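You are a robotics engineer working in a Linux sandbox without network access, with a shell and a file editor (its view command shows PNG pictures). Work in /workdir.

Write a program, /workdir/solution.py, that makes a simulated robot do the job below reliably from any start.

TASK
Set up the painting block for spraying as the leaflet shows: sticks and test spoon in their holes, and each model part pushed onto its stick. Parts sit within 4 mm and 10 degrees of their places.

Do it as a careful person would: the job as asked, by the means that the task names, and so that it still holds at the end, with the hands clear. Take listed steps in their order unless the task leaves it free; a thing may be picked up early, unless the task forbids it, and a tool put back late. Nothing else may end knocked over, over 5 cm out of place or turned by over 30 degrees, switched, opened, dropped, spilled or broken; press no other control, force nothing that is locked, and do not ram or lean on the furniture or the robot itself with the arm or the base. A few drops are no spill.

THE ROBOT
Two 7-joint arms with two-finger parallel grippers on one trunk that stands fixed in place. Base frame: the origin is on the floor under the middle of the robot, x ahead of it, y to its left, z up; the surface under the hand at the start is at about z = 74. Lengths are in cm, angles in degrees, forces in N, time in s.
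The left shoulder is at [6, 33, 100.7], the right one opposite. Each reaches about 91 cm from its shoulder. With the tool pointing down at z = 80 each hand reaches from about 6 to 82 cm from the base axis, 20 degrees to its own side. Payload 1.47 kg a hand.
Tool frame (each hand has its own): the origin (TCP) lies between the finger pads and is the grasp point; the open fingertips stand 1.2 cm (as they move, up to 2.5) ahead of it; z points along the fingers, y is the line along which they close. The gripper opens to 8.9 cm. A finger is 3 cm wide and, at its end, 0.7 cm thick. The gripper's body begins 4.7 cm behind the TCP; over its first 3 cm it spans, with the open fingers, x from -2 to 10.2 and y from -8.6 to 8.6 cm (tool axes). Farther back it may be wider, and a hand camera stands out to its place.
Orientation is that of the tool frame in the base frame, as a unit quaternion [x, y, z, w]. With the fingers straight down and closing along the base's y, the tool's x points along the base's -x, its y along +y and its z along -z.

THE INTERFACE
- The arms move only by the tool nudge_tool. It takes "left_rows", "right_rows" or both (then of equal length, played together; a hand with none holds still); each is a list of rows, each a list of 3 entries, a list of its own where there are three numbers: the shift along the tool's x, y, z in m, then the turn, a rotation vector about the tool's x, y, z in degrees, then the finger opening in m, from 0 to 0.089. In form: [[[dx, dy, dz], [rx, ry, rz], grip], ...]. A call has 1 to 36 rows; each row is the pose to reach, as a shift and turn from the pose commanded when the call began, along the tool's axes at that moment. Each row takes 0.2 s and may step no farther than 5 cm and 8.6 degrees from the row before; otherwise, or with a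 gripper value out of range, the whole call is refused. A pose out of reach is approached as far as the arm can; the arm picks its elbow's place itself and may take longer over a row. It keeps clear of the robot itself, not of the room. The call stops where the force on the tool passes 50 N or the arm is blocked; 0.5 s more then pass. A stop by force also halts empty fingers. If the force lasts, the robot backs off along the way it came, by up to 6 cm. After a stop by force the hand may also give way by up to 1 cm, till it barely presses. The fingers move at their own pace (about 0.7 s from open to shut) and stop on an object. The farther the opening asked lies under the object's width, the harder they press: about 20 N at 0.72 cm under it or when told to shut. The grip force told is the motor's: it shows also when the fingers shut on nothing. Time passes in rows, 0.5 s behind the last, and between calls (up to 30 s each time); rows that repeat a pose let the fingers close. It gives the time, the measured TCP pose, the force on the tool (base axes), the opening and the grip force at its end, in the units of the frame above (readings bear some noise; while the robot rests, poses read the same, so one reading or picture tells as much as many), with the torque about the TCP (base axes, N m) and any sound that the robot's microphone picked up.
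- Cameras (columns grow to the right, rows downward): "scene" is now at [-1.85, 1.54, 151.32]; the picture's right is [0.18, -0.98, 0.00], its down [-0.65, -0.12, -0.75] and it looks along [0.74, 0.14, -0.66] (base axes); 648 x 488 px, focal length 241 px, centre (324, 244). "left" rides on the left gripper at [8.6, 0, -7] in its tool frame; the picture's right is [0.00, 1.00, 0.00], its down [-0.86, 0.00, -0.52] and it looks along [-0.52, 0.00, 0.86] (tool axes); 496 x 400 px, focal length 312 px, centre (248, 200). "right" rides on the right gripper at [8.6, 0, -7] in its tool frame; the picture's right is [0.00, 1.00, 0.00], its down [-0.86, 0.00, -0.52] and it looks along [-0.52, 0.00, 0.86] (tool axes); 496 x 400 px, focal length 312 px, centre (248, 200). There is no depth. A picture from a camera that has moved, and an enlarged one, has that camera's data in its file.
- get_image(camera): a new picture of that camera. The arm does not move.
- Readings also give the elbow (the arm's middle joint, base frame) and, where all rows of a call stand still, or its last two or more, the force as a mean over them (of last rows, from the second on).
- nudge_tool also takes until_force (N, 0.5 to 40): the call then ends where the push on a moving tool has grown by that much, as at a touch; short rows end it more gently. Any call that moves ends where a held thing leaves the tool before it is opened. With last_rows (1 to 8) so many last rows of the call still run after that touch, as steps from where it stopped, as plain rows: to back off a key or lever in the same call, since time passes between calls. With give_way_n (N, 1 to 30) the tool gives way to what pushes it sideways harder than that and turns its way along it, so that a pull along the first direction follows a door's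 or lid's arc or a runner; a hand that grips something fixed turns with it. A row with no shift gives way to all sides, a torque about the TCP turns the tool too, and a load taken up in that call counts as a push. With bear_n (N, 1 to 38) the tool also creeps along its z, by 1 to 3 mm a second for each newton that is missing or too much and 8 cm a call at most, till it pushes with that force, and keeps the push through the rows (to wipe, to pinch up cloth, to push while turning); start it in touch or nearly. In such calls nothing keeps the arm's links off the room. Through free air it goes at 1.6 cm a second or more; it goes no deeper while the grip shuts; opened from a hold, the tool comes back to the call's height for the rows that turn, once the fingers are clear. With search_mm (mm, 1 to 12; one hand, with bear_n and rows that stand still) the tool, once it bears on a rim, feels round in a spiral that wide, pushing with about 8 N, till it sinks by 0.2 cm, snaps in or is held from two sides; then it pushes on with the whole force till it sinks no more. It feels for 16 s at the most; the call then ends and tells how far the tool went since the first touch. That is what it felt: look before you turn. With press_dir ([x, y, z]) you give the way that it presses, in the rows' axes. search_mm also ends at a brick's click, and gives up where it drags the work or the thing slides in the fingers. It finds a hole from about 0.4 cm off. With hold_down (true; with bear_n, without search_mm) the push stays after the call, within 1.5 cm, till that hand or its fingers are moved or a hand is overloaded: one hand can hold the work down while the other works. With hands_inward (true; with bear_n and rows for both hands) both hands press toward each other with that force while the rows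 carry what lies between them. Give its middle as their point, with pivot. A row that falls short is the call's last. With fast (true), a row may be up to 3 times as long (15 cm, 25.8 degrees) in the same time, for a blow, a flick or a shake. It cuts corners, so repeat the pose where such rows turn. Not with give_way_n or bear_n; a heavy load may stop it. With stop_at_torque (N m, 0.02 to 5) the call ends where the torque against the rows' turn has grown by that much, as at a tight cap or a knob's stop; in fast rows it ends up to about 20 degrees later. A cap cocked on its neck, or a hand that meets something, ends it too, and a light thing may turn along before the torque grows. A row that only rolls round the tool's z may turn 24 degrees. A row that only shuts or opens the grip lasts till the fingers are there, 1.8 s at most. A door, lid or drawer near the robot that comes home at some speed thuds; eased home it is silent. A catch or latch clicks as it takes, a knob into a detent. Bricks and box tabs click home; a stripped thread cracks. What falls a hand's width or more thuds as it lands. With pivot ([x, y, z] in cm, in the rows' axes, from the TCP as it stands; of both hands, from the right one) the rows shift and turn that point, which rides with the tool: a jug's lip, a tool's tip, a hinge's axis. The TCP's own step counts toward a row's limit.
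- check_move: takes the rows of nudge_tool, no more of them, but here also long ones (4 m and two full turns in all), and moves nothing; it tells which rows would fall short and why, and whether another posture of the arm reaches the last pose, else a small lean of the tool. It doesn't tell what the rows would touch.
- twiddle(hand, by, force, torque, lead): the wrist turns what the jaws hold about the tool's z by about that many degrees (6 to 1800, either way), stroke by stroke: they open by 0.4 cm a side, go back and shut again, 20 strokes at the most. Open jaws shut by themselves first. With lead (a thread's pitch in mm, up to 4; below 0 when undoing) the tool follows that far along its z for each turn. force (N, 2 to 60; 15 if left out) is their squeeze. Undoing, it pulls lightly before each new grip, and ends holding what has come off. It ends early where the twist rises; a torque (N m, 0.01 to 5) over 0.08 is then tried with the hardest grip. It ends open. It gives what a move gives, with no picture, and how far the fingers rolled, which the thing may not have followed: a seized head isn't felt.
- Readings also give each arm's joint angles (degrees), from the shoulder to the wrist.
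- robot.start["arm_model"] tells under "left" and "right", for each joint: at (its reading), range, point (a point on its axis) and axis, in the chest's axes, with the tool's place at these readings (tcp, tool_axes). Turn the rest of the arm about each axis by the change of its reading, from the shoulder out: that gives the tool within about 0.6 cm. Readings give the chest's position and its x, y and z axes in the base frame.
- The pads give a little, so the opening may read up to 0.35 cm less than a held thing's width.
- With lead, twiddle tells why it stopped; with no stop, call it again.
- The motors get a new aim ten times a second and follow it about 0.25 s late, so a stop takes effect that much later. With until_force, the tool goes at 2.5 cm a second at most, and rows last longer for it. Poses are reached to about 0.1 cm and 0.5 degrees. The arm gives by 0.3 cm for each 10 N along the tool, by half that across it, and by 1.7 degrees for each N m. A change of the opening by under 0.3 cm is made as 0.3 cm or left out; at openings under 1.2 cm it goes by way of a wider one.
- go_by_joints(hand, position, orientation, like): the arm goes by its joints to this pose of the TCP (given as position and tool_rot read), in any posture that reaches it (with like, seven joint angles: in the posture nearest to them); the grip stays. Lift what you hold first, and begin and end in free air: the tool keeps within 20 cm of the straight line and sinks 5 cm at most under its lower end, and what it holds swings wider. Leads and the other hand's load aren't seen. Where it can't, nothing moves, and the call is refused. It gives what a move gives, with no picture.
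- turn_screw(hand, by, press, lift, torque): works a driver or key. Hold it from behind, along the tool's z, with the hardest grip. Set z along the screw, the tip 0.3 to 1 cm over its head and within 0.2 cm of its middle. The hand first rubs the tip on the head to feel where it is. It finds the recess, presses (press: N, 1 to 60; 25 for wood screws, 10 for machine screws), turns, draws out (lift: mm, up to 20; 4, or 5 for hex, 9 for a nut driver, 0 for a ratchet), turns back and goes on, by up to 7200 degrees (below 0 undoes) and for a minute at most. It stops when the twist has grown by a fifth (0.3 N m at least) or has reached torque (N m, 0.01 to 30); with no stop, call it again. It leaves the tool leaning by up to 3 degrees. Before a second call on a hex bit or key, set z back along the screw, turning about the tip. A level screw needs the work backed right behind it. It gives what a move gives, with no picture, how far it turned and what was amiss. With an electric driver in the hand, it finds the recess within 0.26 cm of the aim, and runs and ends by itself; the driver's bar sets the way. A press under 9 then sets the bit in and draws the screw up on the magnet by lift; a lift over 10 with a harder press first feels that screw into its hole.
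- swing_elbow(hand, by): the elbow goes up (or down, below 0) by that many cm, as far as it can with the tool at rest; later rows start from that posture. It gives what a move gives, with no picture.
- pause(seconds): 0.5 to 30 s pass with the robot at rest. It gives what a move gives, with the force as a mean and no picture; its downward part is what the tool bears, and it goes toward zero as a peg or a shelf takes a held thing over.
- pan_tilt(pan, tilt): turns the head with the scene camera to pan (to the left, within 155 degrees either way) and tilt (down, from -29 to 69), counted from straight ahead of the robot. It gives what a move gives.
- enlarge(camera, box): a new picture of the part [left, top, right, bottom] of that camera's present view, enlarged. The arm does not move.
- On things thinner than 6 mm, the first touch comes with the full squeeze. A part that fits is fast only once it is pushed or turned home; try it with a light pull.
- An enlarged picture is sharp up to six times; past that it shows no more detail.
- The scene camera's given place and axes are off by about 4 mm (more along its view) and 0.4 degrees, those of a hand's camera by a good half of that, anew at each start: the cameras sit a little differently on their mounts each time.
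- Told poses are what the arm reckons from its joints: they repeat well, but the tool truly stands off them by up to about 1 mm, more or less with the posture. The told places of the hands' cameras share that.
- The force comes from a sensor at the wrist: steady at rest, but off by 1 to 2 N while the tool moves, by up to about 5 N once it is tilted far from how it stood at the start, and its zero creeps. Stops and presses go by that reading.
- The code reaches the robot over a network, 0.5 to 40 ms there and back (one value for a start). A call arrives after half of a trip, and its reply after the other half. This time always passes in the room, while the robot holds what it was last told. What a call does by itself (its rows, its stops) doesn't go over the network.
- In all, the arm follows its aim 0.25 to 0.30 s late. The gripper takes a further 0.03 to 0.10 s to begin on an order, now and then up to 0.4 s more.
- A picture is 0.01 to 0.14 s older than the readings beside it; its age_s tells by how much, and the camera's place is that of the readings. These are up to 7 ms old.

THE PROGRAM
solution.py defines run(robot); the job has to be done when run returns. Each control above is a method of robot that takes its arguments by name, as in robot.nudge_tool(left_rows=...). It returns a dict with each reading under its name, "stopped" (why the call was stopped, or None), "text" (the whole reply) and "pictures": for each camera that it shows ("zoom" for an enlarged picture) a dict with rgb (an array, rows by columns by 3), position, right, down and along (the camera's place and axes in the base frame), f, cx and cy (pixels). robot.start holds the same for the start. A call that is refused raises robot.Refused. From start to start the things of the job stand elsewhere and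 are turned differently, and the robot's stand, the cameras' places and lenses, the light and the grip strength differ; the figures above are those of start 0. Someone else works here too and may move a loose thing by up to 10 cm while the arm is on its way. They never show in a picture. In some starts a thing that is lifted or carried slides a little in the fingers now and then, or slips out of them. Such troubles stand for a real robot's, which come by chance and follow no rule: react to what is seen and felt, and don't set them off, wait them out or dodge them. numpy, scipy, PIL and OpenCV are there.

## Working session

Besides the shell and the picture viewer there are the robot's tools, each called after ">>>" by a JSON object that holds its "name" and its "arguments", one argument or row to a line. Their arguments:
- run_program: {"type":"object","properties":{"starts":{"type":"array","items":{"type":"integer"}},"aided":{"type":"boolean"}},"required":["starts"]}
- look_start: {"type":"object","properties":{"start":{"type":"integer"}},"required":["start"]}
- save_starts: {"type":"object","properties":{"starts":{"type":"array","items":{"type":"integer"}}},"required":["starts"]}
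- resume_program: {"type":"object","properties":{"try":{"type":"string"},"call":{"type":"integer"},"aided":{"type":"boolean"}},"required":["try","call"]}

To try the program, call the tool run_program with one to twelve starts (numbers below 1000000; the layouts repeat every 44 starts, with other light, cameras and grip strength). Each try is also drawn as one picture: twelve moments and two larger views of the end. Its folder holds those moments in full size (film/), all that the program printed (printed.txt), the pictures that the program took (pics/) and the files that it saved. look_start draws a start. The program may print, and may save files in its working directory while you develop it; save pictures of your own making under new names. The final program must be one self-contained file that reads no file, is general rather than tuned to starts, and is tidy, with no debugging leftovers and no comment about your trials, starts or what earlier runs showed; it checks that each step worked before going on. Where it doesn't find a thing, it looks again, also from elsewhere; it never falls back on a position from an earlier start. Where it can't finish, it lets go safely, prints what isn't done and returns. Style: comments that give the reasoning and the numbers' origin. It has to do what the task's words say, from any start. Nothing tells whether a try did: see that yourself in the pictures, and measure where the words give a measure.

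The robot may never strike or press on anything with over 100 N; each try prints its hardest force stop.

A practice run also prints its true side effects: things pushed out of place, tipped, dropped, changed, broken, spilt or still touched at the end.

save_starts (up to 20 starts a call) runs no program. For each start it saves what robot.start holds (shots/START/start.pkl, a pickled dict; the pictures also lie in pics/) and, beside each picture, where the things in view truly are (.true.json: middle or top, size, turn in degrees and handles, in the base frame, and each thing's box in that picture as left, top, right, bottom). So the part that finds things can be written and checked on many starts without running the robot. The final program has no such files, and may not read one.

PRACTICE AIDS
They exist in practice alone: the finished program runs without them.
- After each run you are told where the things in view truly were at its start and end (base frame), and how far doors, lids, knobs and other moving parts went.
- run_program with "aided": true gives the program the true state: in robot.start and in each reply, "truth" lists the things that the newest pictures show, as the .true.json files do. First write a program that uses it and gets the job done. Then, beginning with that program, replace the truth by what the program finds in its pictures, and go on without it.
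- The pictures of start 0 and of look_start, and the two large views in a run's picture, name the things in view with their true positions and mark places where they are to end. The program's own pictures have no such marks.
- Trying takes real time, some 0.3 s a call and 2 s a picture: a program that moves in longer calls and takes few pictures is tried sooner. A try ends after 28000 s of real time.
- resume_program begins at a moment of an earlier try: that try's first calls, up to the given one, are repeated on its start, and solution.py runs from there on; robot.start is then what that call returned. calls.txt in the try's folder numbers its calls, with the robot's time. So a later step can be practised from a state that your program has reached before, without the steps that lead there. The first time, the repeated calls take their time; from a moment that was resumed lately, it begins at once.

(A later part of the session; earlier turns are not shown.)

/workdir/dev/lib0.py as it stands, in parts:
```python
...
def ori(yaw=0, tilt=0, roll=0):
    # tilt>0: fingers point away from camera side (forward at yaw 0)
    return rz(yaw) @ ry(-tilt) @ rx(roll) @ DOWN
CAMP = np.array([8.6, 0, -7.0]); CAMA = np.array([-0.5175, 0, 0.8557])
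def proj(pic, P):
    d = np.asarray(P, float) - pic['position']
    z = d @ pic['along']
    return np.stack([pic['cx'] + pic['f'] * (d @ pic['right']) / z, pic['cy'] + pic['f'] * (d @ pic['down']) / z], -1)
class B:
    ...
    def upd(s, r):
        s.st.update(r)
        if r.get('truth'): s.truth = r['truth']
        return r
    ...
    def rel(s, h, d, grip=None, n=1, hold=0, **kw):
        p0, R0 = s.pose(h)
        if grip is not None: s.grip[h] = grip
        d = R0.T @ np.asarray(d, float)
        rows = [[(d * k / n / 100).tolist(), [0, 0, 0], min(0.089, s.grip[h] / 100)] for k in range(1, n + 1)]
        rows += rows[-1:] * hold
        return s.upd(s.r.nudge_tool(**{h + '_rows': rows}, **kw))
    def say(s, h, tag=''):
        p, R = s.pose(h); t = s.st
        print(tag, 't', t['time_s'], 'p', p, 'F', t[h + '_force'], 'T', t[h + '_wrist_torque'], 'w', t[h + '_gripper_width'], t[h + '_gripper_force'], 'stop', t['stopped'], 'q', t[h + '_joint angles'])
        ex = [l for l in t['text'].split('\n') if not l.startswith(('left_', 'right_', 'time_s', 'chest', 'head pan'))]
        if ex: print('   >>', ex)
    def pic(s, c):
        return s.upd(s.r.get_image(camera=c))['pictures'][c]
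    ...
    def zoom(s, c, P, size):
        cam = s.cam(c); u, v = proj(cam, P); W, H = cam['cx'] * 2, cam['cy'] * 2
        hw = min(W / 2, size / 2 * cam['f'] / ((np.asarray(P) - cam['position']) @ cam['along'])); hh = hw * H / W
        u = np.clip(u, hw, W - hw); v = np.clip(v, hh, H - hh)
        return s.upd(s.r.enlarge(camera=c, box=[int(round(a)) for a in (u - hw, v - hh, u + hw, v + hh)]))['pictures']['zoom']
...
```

View /tmp/m.png

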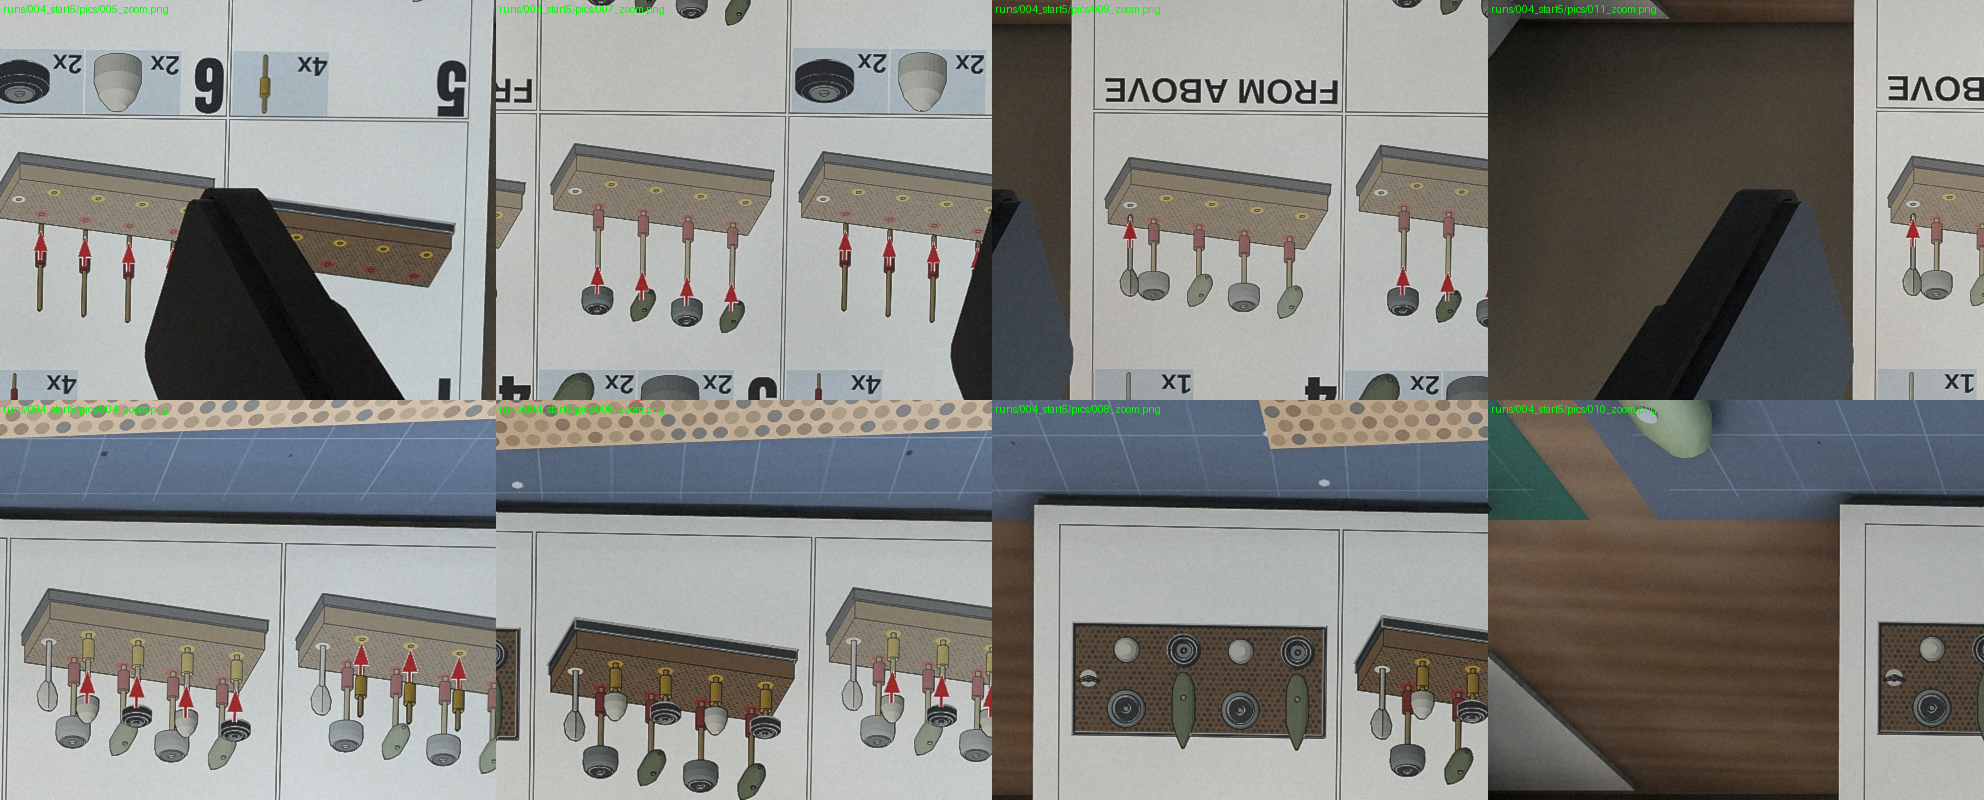

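View /tmp/m2.png

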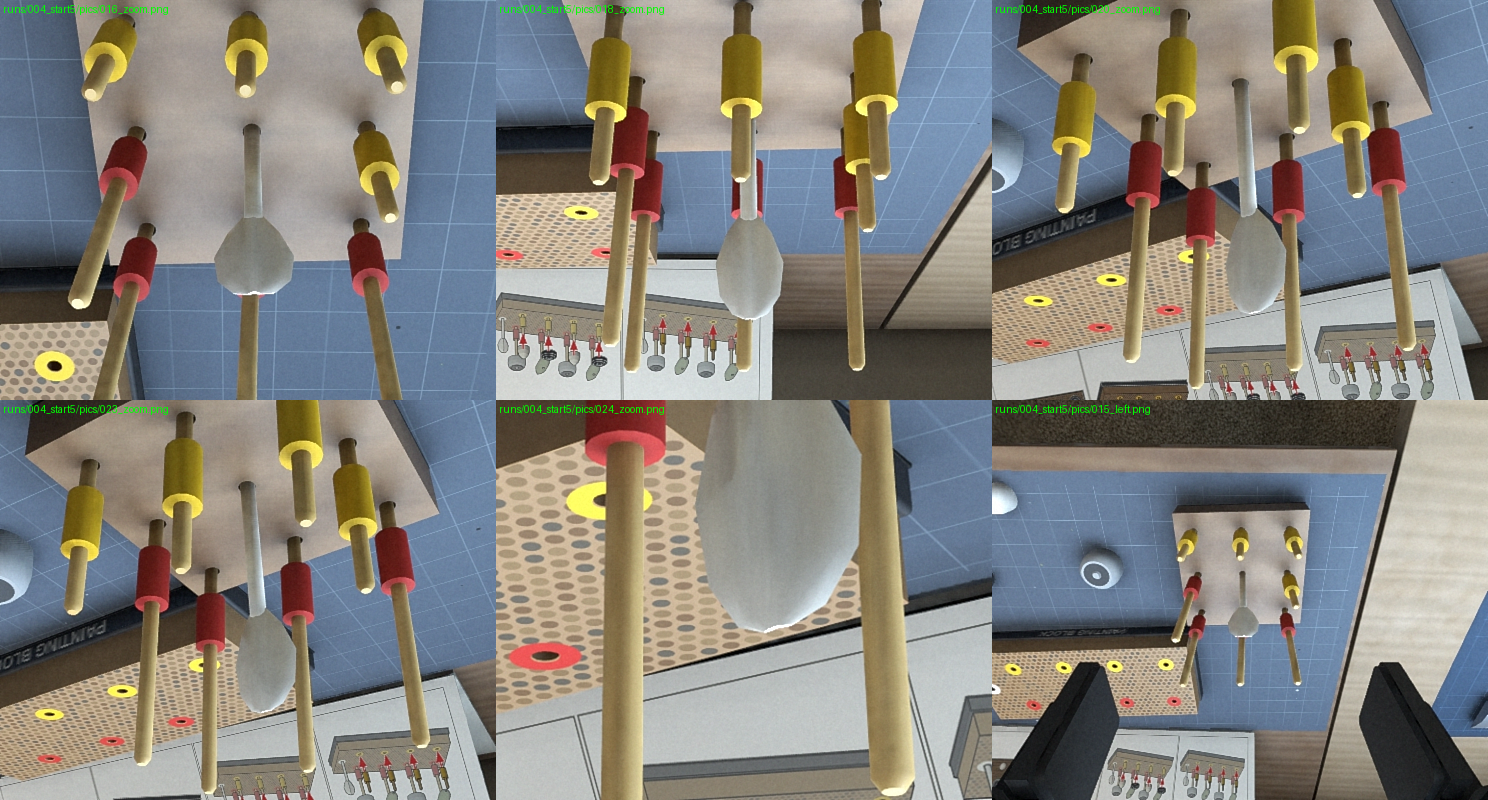

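```bash
cd /workdir; cat > dev/ortho.py <<'E'
import pickle, numpy as np, cv2, sys
sys.path.insert(0,'dev')
from lib0 import proj
def ortho(pic,z=74,xr=(25,110),yr=(-50,65),res=4):
    xs=np.arange(xr[1],xr[0],-1/res); ys=np.arange(yr[1],yr[0],-1/res)
    X,Y=np.meshgrid(xs,ys,indexing='ij')
    uv=proj(pic,np.stack([X,Y,np.full_like(X,z)],-1)).astype(np.float32)
    return cv2.remap(pic['rgb'],uv[...,0]-.5,uv[...,1]-.5,cv2.INTER_CUBIC)
if __name__=='__main__':
    ims=[]
    for s in range(20):
        d=pickle.load(open(f'shots/{s}/start.pkl','rb'))
        o=ortho(d['pictures']['scene']).copy()
        cv2.putText(o,str(s),(5,20),0,.7,(0,255,0),2); ims.append(o)
        print(s,d['pictures']['scene']['f'],d['pictures']['left']['f'],d['pictures']['right']['f'],d['left_position'],d['right_position'],d['head pan, tilt'],d['chest position'],d['chest axes'][0])
    M=np.vstack([np.hstack(ims[i:i+4]) for i in range(0,20,4)])
    cv2.imwrite('/tmp/m.png',M[...,::-1])
E
python3 dev/ortho.py
```

```text
0 241.4 312.5 312.5 [28.52, 66.1, 100.39] [38.96, -3.83, 107.13] [10.5, 41.6] [-0.0, -0.0, 100.71] [1.0, 0.0004, 0.0]
1 296.8 312.5 312.5 [45.76, 24.42, 99.23] [42.47, -18.38, 102.02] [20.5, 50.7] [-0.0, -0.01, 100.68] [1.0, 0.0004, 0.0]
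2 287.8 312.5 312.5 [48.0, 42.47, 100.55] [46.2, -2.5, 108.57] [19.6, 53.1] [-0.01, 0.01, 100.7] [1.0, 0.0, 0.0]
3 260.9 312.5 312.5 [31.7, 63.7, 109.05] [37.24, -12.19, 109.68] [16.0, 50.9] [-0.01, -0.01, 100.68] [1.0, 0.0004, 0.0]
4 261.5 312.5 312.5 [34.18, 61.5, 104.18] [44.51, -12.73, 99.96] [6.2, 50.5] [0.0, -0.02, 100.7] [1.0, 0.0, 0.0]
5 336.0 312.5 312.5 [41.52, 32.36, 103.89] [45.11, -10.42, 104.58] [8.8, 44.7] [-0.02, 0.01, 100.68] [1.0, 0.0, 0.0]
6 247.6 312.5 312.5 [37.61, 27.02, 109.78] [43.8, -14.95, 104.31] [6.2, 50.1] [0.01, 0.01, 100.71] [1.0, 0.0004, 0.0]
7 260.5 312.5 312.5 [38.5, 25.74, 107.78] [53.5, -6.34, 102.51] [20.7, 55.8] [0.0, 0.0, 100.7] [1.0, 0.0004, 0.0]
8 263.6 312.5 312.5 [39.76, 23.74, 107.8] [47.59, -12.72, 100.49] [0.0, 51.9] [-0.01, -0.0, 100.69] [1.0, 0.0004, 0.0]
9 267.7 312.5 312.5 [44.27, 29.86, 99.91] [43.1, -16.95, 100.05] [4.4, 51.3] [-0.02, -0.01, 100.71] [1.0, 0.0004, 0.0]
10 281.4 312.5 312.5 [49.01, 61.46, 98.89] [47.34, -31.65, 100.97] [-5.6, 44.0] [0.0, 0.01, 100.7] [1.0, 0.0004, 0.0]
11 290.0 312.5 312.5 [44.23, 67.65, 100.95] [46.23, -22.82, 100.21] [14.5, 49.4] [0.0, 0.01, 100.7] [1.0, 0.0004, 0.0]
12 269.3 312.5 312.5 [45.01, 10.77, 100.47] [39.0, -24.91, 109.88] [8.0, 51.3] [0.01, -0.01, 100.7] [1.0, 0.0004, 0.0]
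13 296.8 312.5 312.5 [34.93, 60.68, 105.18] [43.69, -15.38, 104.52] [12.9, 53.3] [0.01, -0.02, 100.71] [1.0, 0.0004, 0.0]
14 258.8 312.5 312.5 [47.84, 43.59, 101.9] [46.15, 3.18, 101.6] [13.0, 52.0] [-0.0, -0.0, 100.7] [1.0, 0.0, 0.0]
15 295.8 312.5 312.5 [34.37, 61.24, 104.64] [37.22, -12.18, 108.52] [4.7, 52.3] [-0.0, -0.01, 100.71] [1.0, 0.0004, 0.0]
16 328.9 312.5 312.5 [34.47, 61.15, 106.69] [41.9, -19.54, 106.89] [1.1, 50.6] [0.01, 0.0, 100.7] [1.0, 0.0004, 0.0]
17 274.9 312.5 312.5 [41.32, 20.89, 103.57] [38.14, -8.79, 108.37] [10.4, 52.3] [0.01, 0.0, 100.7] [1.0, 0.0, 0.0]
18 248.6 312.5 312.5 [35.49, 60.05, 109.65] [43.32, -16.2, 105.8] [9.4, 49.5] [0.01, -0.0, 100.7] [1.0, 0.0004, 0.0]
19 287.0 312.5 312.5 [41.61, 20.29, 109.03] [43.2, -16.64, 104.58] [10.3, 50.2] [0.0, -0.01, 100.7] [1.0, 0.0004, 0.0]
```

View /tmp/m.png

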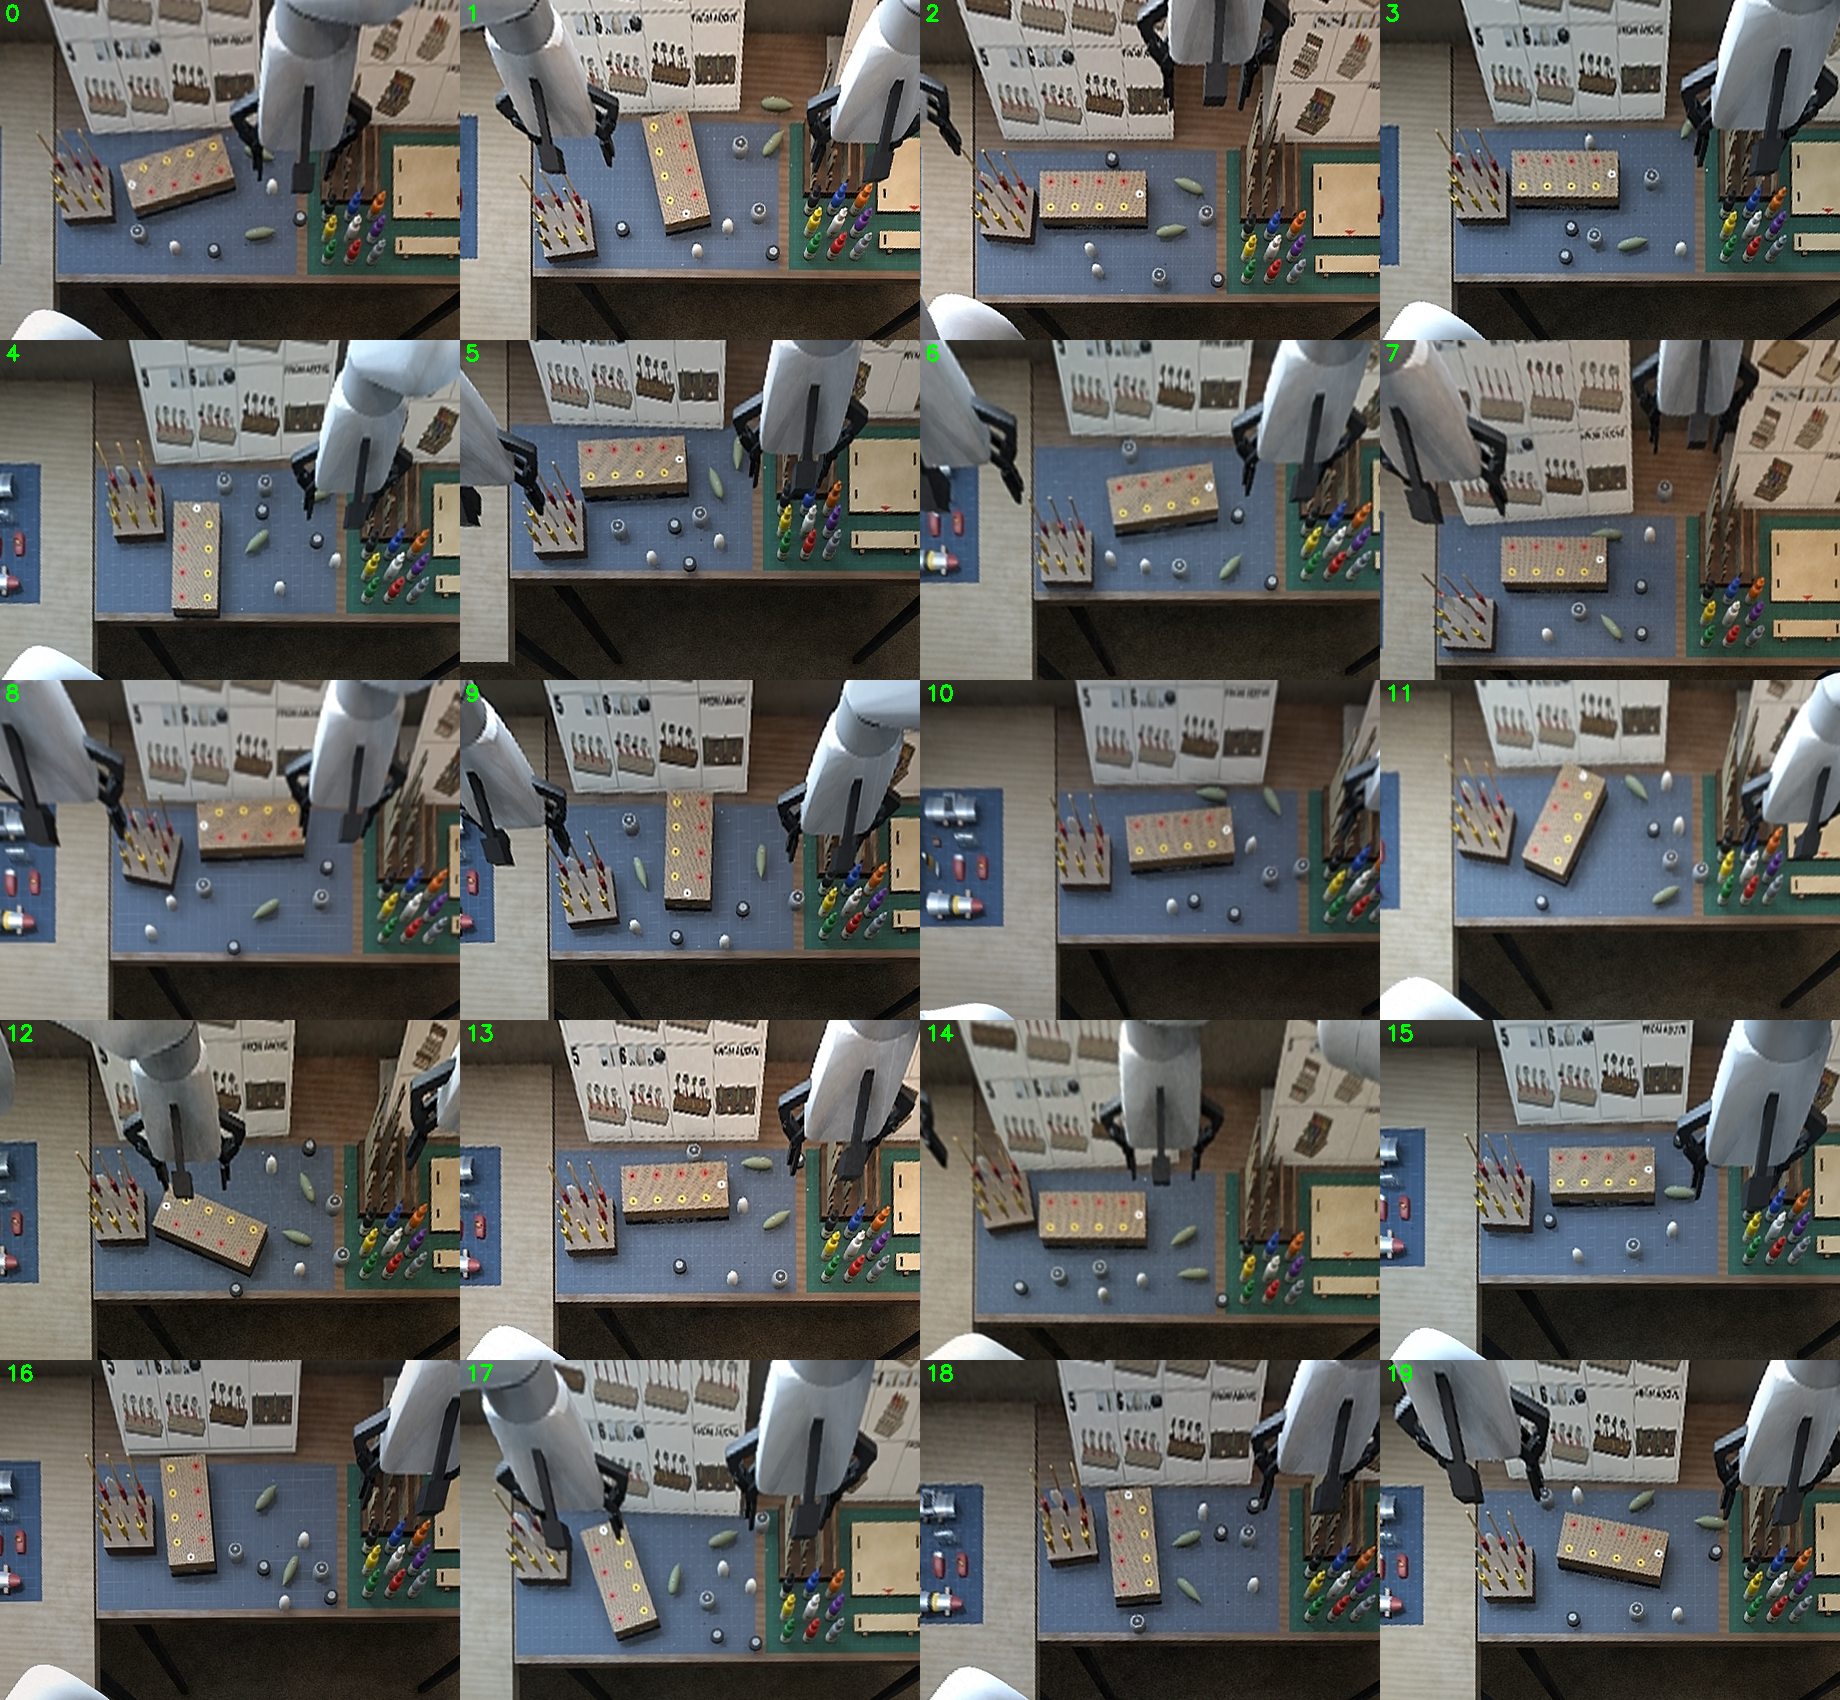

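```bash
cd /workdir; cat > dev/kin0.py <<'E'
class Kin:
    def __init__(s, start, h):
        m = start['arm_model'][h]; C = np.array(start['chest axes']).T; c = np.array(start['chest position'])
        s.at = np.array(m['at']); s.lo, s.hi = np.array(m['range']).T
        s.pt = np.array(m['point']) @ C.T + c; s.ax = np.array(m['axis']) @ C.T
        s.ax /= np.linalg.norm(s.ax, axis=1)[:, None]
        s.tcp = C @ m['tcp'] + c; s.R0 = C @ np.array(m['tool_axes']).T
        s.sign = 1 if h == 'right' else -1
    def fk(s, q):
        q = np.atleast_2d(q); n = len(q)
        R = np.tile(np.eye(3), (n, 1, 1)); t = np.zeros((n, 3)); A = []; P = []
        for i in range(7):
            A.append(R @ s.ax[i]); P.append(R @ s.pt[i] + t)
            Ri = Rot.from_rotvec(np.radians(q[:, i] - s.at[i])[:, None] * s.ax[i]).as_matrix()
            R = R @ Ri; t = P[-1] - R @ s.pt[i]
        return R @ s.tcp + t, R @ s.R0, np.stack(A, 1), np.stack(P, 1)
    def ik(s, p, R, it=60):
        p = np.atleast_2d(p); R = R.reshape(-1, 3, 3); n = len(p)
        w = p - 24.7 * R[:, :, 2] - s.pt[0]
        az = np.degrees(np.arctan2(w[:, 1], w[:, 0])) * s.sign
        q = np.tile([0, 20., 0, 80, 0, 70, 0], (n, 1)); q[:, 0] = az
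        _, R1, _, _ = s.fk(q)
        D = np.einsum('nji,njk->nik', R1, R)
        q[:, 6] = s.sign * np.degrees(np.arctan2(D[:, 1, 0] - D[:, 0, 1], D[:, 0, 0] + D[:, 1, 1]))
        for _ in range(it):
            p1, R1, A, P = s.fk(q)
            e = np.hstack([p - p1, 30 * Rot.from_matrix(R @ R1.transpose(0, 2, 1)).as_rotvec()])
            J = np.concatenate([np.cross(A, p1[:, None] - P), 30 * A], 2).transpose(0, 2, 1)
            J[:, :, 2] = 0
            dq = np.degrees(np.einsum('nij,ni->nj', J, np.linalg.solve(J @ J.transpose(0, 2, 1) + 4 * np.eye(6), e[..., None])[..., 0]))
            q += dq * np.minimum(1, 15 / (np.abs(dq).max(1) + 1e-9))[:, None]
            q[:, 6] = (q[:, 6] + 180) % 360 - 180
        return q, np.linalg.norm(e, axis=1)
def joints(b, h, p, R):
    q, e = Kin(b.start0, h).ik(np.array(p, float), R)
    r = b.upd(b.r.go_by_joints(hand=h, position=[float(a) for a in p], orientation=Rot.from_matrix(R).as_quat().tolist(), like=np.clip(q[0],-174,174).tolist()))
    print('ik', q[0], e, '->', r[h + '_joint angles'], r['time_s'], np.array(r[h+'_position'])-p)
    return r
def jlook(b, h, P, dist, R):
    return joints(b, h, np.asarray(P) - R @ (CAMP + CAMA * dist), R)
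E
python3 - <<'E'
import pickle
exec(open('dev/lib0.py').read()+open('dev/kin0.py').read())
d=pickle.load(open('shots/2/start.pkl','rb'))
for h in ['left','right']:
    k=Kin(d,h)
    p,R,A,P=k.fk(np.zeros(7)); print(p,R,A,P)
k=Kin(d,'left')
print(k.fk([43.7, -45.5, -61.0, 158.6, -73.9, 27.7, -138.5])[:2], ori(0,35))
t=time.time();print(k.ik(np.array([60,20,85.]),ori(170,20)),time.time()-t)
for z in (76,83,88,95,105):
  print(z,[ (t,max(r for r in np.arange(50,95,.5) if k.ik(np.array([6+r,33,z]),ori(180,t),it=40)[1][0]<.1)) for t in (0,10,20,30,45,60)])
E
cat > dev/e2.py <<'E'
def run(robot):
    b = B(robot); b.start0 = robot.start
    # gripper views: left is looked at by right
    joints(b, 'right', [40, -25, 105], ori(180, 0))
    joints(b, 'left', [50, 25, 100], ori(180, 0))
    jlook(b, 'right', [50, 25, 108], 40, ori(-90, -90-31.2)); 
    b.pic('right')
    for yaw in (180, -90):
        joints(b, 'left', [50, 25, 100], ori(yaw, 0))
        b.pic('left')
        for g in (8.9, 5, 2.5, 0):
            b.rel('left', [0, 0, 0], grip=g); b.say('left')
            b.zoom('right', [50, 25, 105], 22)
            if yaw==180: b.pic('left')
        b.pic('right')
E
cat dev/lib0.py dev/kin0.py dev/e2.py > solution.py
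```

```text
[[ -4.11  33.01 188.92]] [[[-1.  0. -0.]
  [-0. -1. -0.]
  [-0. -0.  1.]]] [[[ 0.  0. -1.]
  [-0.  1.  0.]
  [ 0.  0. -1.]
  [-0.  1.  0.]
  [ 0.  0. -1.]
  [-0.  1.  0.]
  [ 0.  0. -1.]]] [[[  5.99  33.01 100.7 ]
  [  5.99  33.01 100.7 ]
  [  5.99  33.01 130.  ]
  [ 11.24  33.01 130.  ]
  [  3.49  33.   164.25]
  [  3.49  33.   164.25]
  [ -4.11  33.01 173.94]]]
[[ -4.12 -32.99 188.92]] [[[-1. -0. -0.]
  [ 0. -1.  0.]
  [-0.  0.  1.]]] [[[ 0.  0.  1.]
  [ 0.  1.  0.]
  [ 0.  0.  1.]
  [ 0.  1. -0.]
  [-0. -0.  1.]
  [ 0.  1. -0.]
  [-0.  0.  1.]]] [[[  5.99 -32.99 100.7 ]
  [  5.99 -32.99 100.7 ]
  [  5.99 -32.99 130.  ]
  [ 11.24 -32.99 130.  ]
  [  3.49 -32.99 164.24]
  [  3.49 -32.99 164.24]
  [ -4.11 -33.   173.94]]]
(array([[45.85, 37.89, 92.55]]), array([[[-0.82,  0.01,  0.57],
        [ 0.01,  1.  , -0.  ],
        [-0.57,  0.  , -0.82]]])) [[-0.82  0.    0.57]
 [ 0.    1.    0.  ]
 [-0.57  0.   -0.82]]
(array([[13.1 , 40.11,  0.  , 77.41,  1.08, 82.46,  2.78]]), array([0.])) 0.027002573013305664Traceback (most recent call last):
  File "<stdin>", line 11, in <module>
ValueError: max() iterable argument is empty
```

>>> {"name": "run_program", "arguments": {
  "starts": [2]
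}}

```text
start 2: the program crashed; ended at 7 s after 3 calls; force stops 0; side effects: none; picture: runs/005_start2/film.png
truly, at the start (base frame, cm): painting block middle [58.8, 21.0, 75.8], turned -90.0 degrees; short painting stick middle [51.7, 46.5, 78.8], turned -95.0 degrees; model wheel middle [39.9, -9.2, 74.7], turned 89.0 degrees; short painting stick middle [51.3, 42.3, 78.9], turned -95.0 degrees; model spinner middle [47.4, 22.3, 75.4], turned -150.0 degrees; short painting stick middle [51.0, 38.0, 78.9], turned -95.0 degrees; model wheel middle [69.7, 16.9, 74.7], turned -144.0 degrees; short painting stick middle [56.0, 46.2, 78.9], turned -95.0 degrees; model spinner middle [42.1, 20.6, 75.4], turned -165.0 degrees; tall painting stick middle [55.2, 37.5, 80.8], turned -95.0 degrees; primed drop tank middle [51.9, 2.2, 75.1], turned -80.0 degrees; tall painting stick middle [60.2, 45.7, 80.8], turned -95.0 degrees; round cowling middle [55.6, -6.3, 75.1], turned 120.0 degrees; tall painting stick middle [59.8, 41.4, 80.8], turned -95.0 degrees; primed drop tank middle [62.9, -2.1, 75.1], turned 66.0 degrees; tall painting stick middle [59.5, 37.1, 80.8], turned -95.0 degrees
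truly, at the end (base frame, cm): painting block middle [58.8, 21.0, 75.8], turned -90.0 degrees; short painting stick middle [51.7, 46.5, 78.8], turned -95.0 degrees; model wheel middle [39.9, -9.2, 74.7], turned 89.0 degrees; short painting stick middle [51.3, 42.3, 78.9], turned -95.0 degrees; model spinner middle [47.4, 22.3, 75.4], turned -150.0 degrees; short painting stick middle [51.0, 38.0, 78.9], turned -95.0 degrees; model wheel middle [69.7, 16.9, 74.7], turned -144.0 degrees; short painting stick middle [56.0, 46.2, 78.9], turned -95.0 degrees; model spinner middle [42.1, 20.6, 75.4], turned -165.0 degrees; tall painting stick middle [55.2, 37.5, 80.8], turned -95.0 degrees; primed drop tank middle [51.9, 2.2, 75.1], turned -80.0 degrees; tall painting stick middle [60.2, 45.7, 80.8], turned -95.0 degrees; round cowling middle [55.6, -6.3, 75.1], turned 120.0 degrees; tall painting stick middle [59.8, 41.4, 80.8], turned -95.0 degrees; primed drop tank middle [62.9, -2.1, 75.1], turned 66.0 degrees; tall painting stick middle [59.5, 37.1, 80.8], turned -95.0 degrees
ik [ 13.23 -25.33   0.   127.68   0.    77.65  13.23] [0.] -> [12.3, -25.3, 0.7, 127.7, 0.3, 77.6, 12.9] 3.8 [ 0.01 -0.01  0.  ]
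ik [ 10.33  -5.35   0.   117.42   0.    67.93  10.33] [0.] -> [5.9, -5.2, 4.3, 117.3, 0.2, 68.1, 10.1] 7.4 [ 0.03  0.01 -0.01]
Traceback (most recent call last):
  File "solution.py", line 113, in run
    jlook(b, 'right', [50, 25, 108], 40, ori(-90, -90-31.2));
    ~~~~~^^^^^^^^^^^^^^^^^^^^^^^^^^^^^^^^^^^^^^^^^^^^^^^^^^^
  File "solution.py", line 107, in jlook
    return joints(b, h, np.asarray(P) - R @ (CAMP + CAMA * dist), R)
  File "solution.py", line 103, in joints
    r = b.upd(b.r.go_by_joints(hand=h, position=[float(a) for a in p], orientation=Rot.from_matrix(R).as_quat().tolist(), like=np.clip(q[0],-174,174).tolist()))
              ~~~~~~~~~~~~~~~~^^^^^^^^^^^^^^^^^^^^^^^^^^^^^^^^^^^^^^^^^^^^^^^^^^^^^^^^^^^^^^^^^^^^^^^^^^^^^^^^^^^^^^^^^^^^^^^^^^^^^^^^^^^^^^^^^^^^^^^^^^^^^^^^^
Refused: it found no way there; nothing moved
```

```bash
cd /workdir; sed -i "s/jlook(b, 'right', \[50, 25, 108\], 40, ori(-90, -90-31.2)); /jlook(b, 'right', [50, 25, 105], 40, ori(90, 58.8))/" dev/e2.py; cat dev/lib0.py dev/kin0.py dev/e2.py > solution.py
python3 - <<'E'
import pickle
exec(open('dev/lib0.py').read()+open('dev/kin0.py').read())
d=pickle.load(open('shots/2/start.pkl','rb'))
k=Kin(d,'left')
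rs=np.arange(50,95,.5)
for z in (76,83,88,95,105):
  print(z,[ (t,float(rs[k.ik(np.array([[6+r,33,z] for r in rs]),np.array([ori(180,-t)]*len(rs)),it=100)[1]<.1].max())) for t in (0,10,20,30,45,60)])
E
```

```text
76 [(0, 72.5), (10, 76.5), (20, 80.0), (30, 83.5), (45, 86.5), (60, 87.0)]
83 [(0, 72.0), (10, 76.5), (20, 80.5), (30, 83.5), (45, 87.5), (60, 89.0)]
88 [(0, 71.0), (10, 75.5), (20, 80.0), (30, 83.5), (45, 87.5), (60, 89.5)]
95 [(0, 69.5), (10, 74.0), (20, 78.5), (30, 82.5), (45, 87.0), (60, 90.0)]
105 [(0, 65.5), (10, 70.5), (20, 75.5), (30, 80.0), (45, 85.5), (60, 89.0)]
```

>>> {"name": "run_program", "arguments": {
  "starts": [2],
  "aided": true
}}

```text
start 2: the program ran to its end; ended at 22 s after 30 calls; force stops 0; side effects: none; picture: runs/006_start2/film.png
truly, at the start (base frame, cm): painting block middle [58.8, 21.0, 75.8], turned -90.0 degrees; short painting stick middle [51.7, 46.5, 78.8], turned -95.0 degrees; model wheel middle [39.9, -9.2, 74.7], turned 89.0 degrees; short painting stick middle [51.3, 42.3, 78.9], turned -95.0 degrees; model spinner middle [47.4, 22.3, 75.4], turned -150.0 degrees; short painting stick middle [51.0, 38.0, 78.9], turned -95.0 degrees; model wheel middle [69.7, 16.9, 74.7], turned -144.0 degrees; short painting stick middle [56.0, 46.2, 78.9], turned -95.0 degrees; model spinner middle [42.1, 20.6, 75.4], turned -165.0 degrees; tall painting stick middle [55.2, 37.5, 80.8], turned -95.0 degrees; primed drop tank middle [51.9, 2.2, 75.1], turned -80.0 degrees; tall painting stick middle [60.2, 45.7, 80.8], turned -95.0 degrees; round cowling middle [55.6, -6.3, 75.1], turned 120.0 degrees; tall painting stick middle [59.8, 41.4, 80.8], turned -95.0 degrees; primed drop tank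 middle [62.9, -2.1, 75.1], turned 66.0 degrees; tall painting stick middle [59.5, 37.1, 80.8], turned -95.0 degrees
truly, at the end (base frame, cm): painting block middle [58.8, 21.0, 75.8], turned -90.0 degrees; short painting stick middle [51.7, 46.5, 78.8], turned -95.0 degrees; model wheel middle [39.9, -9.2, 74.7], turned 89.0 degrees; short painting stick middle [51.3, 42.3, 78.9], turned -95.0 degrees; model spinner middle [47.4, 22.3, 75.4], turned -150.0 degrees; short painting stick middle [51.0, 38.0, 78.9], turned -95.0 degrees; model wheel middle [69.7, 16.9, 74.7], turned -144.0 degrees; short painting stick middle [56.0, 46.2, 78.9], turned -95.0 degrees; model spinner middle [42.1, 20.6, 75.4], turned -165.0 degrees; tall painting stick middle [55.2, 37.5, 80.8], turned -95.0 degrees; primed drop tank middle [51.9, 2.2, 75.1], turned -80.0 degrees; tall painting stick middle [60.2, 45.7, 80.8], turned -95.0 degrees; round cowling middle [55.6, -6.3, 75.1], turned 120.0 degrees; tall painting stick middle [59.8, 41.4, 80.8], turned -95.0 degrees; primed drop tank middle [62.9, -2.1, 75.1], turned 66.0 degrees; tall painting stick middle [59.5, 37.1, 80.8], turned -95.0 degrees
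ik [ 13.23 -25.33   0.   127.68   0.    77.65  13.23] [0.] -> [12.3, -25.3, 0.8, 127.7, 0.3, 77.6, 13.0] 3.8 [ 0.01 -0.01  0.  ]
ik [ 10.33  -5.35   0.   117.42   0.    67.93  10.33] [0.] -> [5.3, -5.4, 4.8, 117.4, 0.5, 68.0, 10.0] 7.5 [0.03 0.03 0.01]
ik [ 12.87  -3.95   0.   118.22  64.71  67.26  74.51] [0.] -> [12.8, -4.0, 0.1, 118.2, 64.7, 67.1, 74.5] 9.5 [0.04 0.03 0.05]
ik [ 10.33  -5.35   0.   117.42   0.    67.93  10.33] [0.] -> [5.3, -5.4, 4.9, 117.4, 0.5, 68.0, 10.1] 10.3 [0.   0.02 0.01]
 t 11.0 p [ 50.    25.02 100.01] F [-0.1, -0.2, 0.0] T [0.03, 0.0, -0.01] w 8.88 0.0 stop None q [5.3, -5.4, 4.9, 117.4, 0.5, 68.0, 10.1]
   >> ["left joints allow a turn about the tool's z of: [180.0, -160.0]"]
 t 12.2 p [ 50.    25.02 100.01] F [-0.1, -0.4, 0.0] T [0.05, -0.02, -0.01] w 5.0 0.1 stop None q [5.3, -5.4, 4.9, 117.4, 0.5, 68.0, 10.1]
   >> ["left joints allow a turn about the tool's z of: [180.0, -160.0]"]
 t 13.2 p [ 50.    25.02 100.01] F [-0.1, -0.4, -0.1] T [0.06, -0.01, -0.01] w 2.48 0.1 stop None q [5.3, -5.4, 4.9, 117.4, 0.5, 68.0, 10.1]
   >> ["left joints allow a turn about the tool's z of: [180.0, -160.0]"]
 t 14.4 p [ 50.    25.02 100.01] F [-0.1, -0.4, 0.0] T [0.06, -0.01, -0.01] w 0.0 19.7 stop None q [5.3, -5.4, 4.9, 117.4, 0.5, 68.0, 10.1]
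   >> ["left joints allow a turn about the tool's z of: [180.0, -160.0]"]
ik [ 10.31  -5.36   0.   117.43   0.    67.93 100.31] [0.] -> [1.5, -5.5, 8.4, 117.5, 0.9, 67.9, 99.5] 17.0 [0.   0.03 0.01]
 t 18.7 p [ 50.    25.04 100.01] F [0.0, 0.2, 0.1] T [-0.03, 0.0, -0.01] w 8.88 0.1 stop None q [1.5, -5.5, 8.4, 117.5, 0.9, 67.9, 99.6]
   >> ["left joints allow a turn about the tool's z of: [270.0, -70.0]"]
 t 19.9 p [ 50.    25.03 100.01] F [-0.1, 0.0, 0.2] T [0.0, -0.01, -0.01] w 5.0 0.1 stop None q [1.5, -5.5, 8.4, 117.5, 0.9, 67.9, 99.6]
   >> ["left joints allow a turn about the tool's z of: [270.0, -70.0]"]
 t 21.1 p [ 50.    25.04 100.01] F [-0.1, 0.2, 0.3] T [-0.02, -0.02, -0.01] w 2.48 0.0 stop None q [1.5, -5.5, 8.4, 117.5, 0.9, 67.9, 99.6]
   >> ["left joints allow a turn about the tool's z of: [270.0, -70.0]"]
 t 22.0 p [ 50.    25.03 100.01] F [-0.1, 0.4, 0.2] T [-0.05, -0.01, 0.0] w 0.0 19.5 stop None q [1.5, -5.5, 8.4, 117.5, 0.9, 67.9, 99.6]
   >> ["left joints allow a turn about the tool's z of: [270.0, -70.0]"]
```

```bash
cd /workdir; cat > dev/u.py <<'E'
import json, glob, numpy as np, cv2, sys
np.set_printoptions(precision=2, suppress=True, linewidth=200)
def load(f):
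    d={k:np.array(v) if isinstance(v,list) else v for k,v in json.load(open(f[:-4]+'.json')).items()}
    d['rgb']=cv2.imread(f)[...,::-1].copy(); return d
def proj(pic, P):
    d = np.asarray(P, float) - pic['position']
    z = d @ pic['along']
    return np.stack([pic['cx'] + pic['f'] * (d @ pic['right']) / z, pic['cy'] + pic['f'] * (d @ pic['down']) / z], -1)
def plane(pic,o,a,b,ar,br,res,grid=1):
    """a right, b up"""
    o,a,b=map(np.array,(o,a,b))
    A,Bv=np.meshgrid(np.arange(ar[0],ar[1],1/res),np.arange(br[1],br[0],-1/res))
    uv=proj(pic,o+A[...,None]*a+Bv[...,None]*b).astype(np.float32)
    im=cv2.remap(pic['rgb'],uv[...,0]-.5,uv[...,1]-.5,cv2.INTER_CUBIC)
    if grid:
        g=im.copy()
        for x in np.arange(np.ceil(ar[0]/grid)*grid,ar[1],grid):
            u=int(round((x-ar[0])*res)); cv2.line(g,(u,0),(u,9999),(0,255,0),1)
        for y in np.arange(np.ceil(br[0]/grid)*grid,br[1],grid):
            v=int(round((br[1]-y)*res)); cv2.line(g,(0,v),(9999,v),(0,255,0),1)
        im=cv2.addWeighted(im,.75,g,.25,0)
        for x in np.arange(np.ceil(ar[0]/grid)*grid,ar[1],grid): cv2.putText(im,'%g'%x,(int((x-ar[0])*res)-4,10),0,.35,(255,255,0),1)
        for y in np.arange(np.ceil(br[0]/grid)*grid,br[1],grid): cv2.putText(im,'%g'%y,(0,int((br[1]-y)*res)+4),0,.35,(255,255,0),1)
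    return im
def sheet(ims,cols,out='/tmp/m.png'):
    h=max(i.shape[0] for i in ims);w=max(i.shape[1] for i in ims)
    rows=(len(ims)+cols-1)//cols; M=np.zeros((h*rows,w*cols,3),np.uint8)
    for k,i in enumerate(ims): M[k//cols*h:k//cols*h+i.shape[0],k%cols*w:k%cols*w+i.shape[1]]=i
    cv2.imwrite(out,M[...,::-1])
E
python3 - <<'E'
import sys; sys.path.insert(0,'dev')
from u import *
fs=sorted(glob.glob('runs/006_start2/pics/*zoom.png'))
g=lambda p:dict(p,rgb=(255*(p['rgb']/255)**.6).astype(np.uint8))
ims=[plane(g(load(f)),[50,25.03,100],[1,0,0],[0,0,1],(-11,12),(-4,14),26) for f in [fs[i] for i in (0,3,4,5,6,7)]]
fr=sorted(glob.glob('runs/006_start2/pics/*right.png'))
ims+=[plane(g(load(f)),[50,25.03,100],[1,0,0],[0,0,1],(-23,23),(-4,32),13,2) for f in fr[-2:]]
fl=sorted(glob.glob('runs/006_start2/pics/*left.png'))
ims+=[g(load(fl[-2]))['rgb']]
sheet(ims,3)
E
```

```text
(no output)
```

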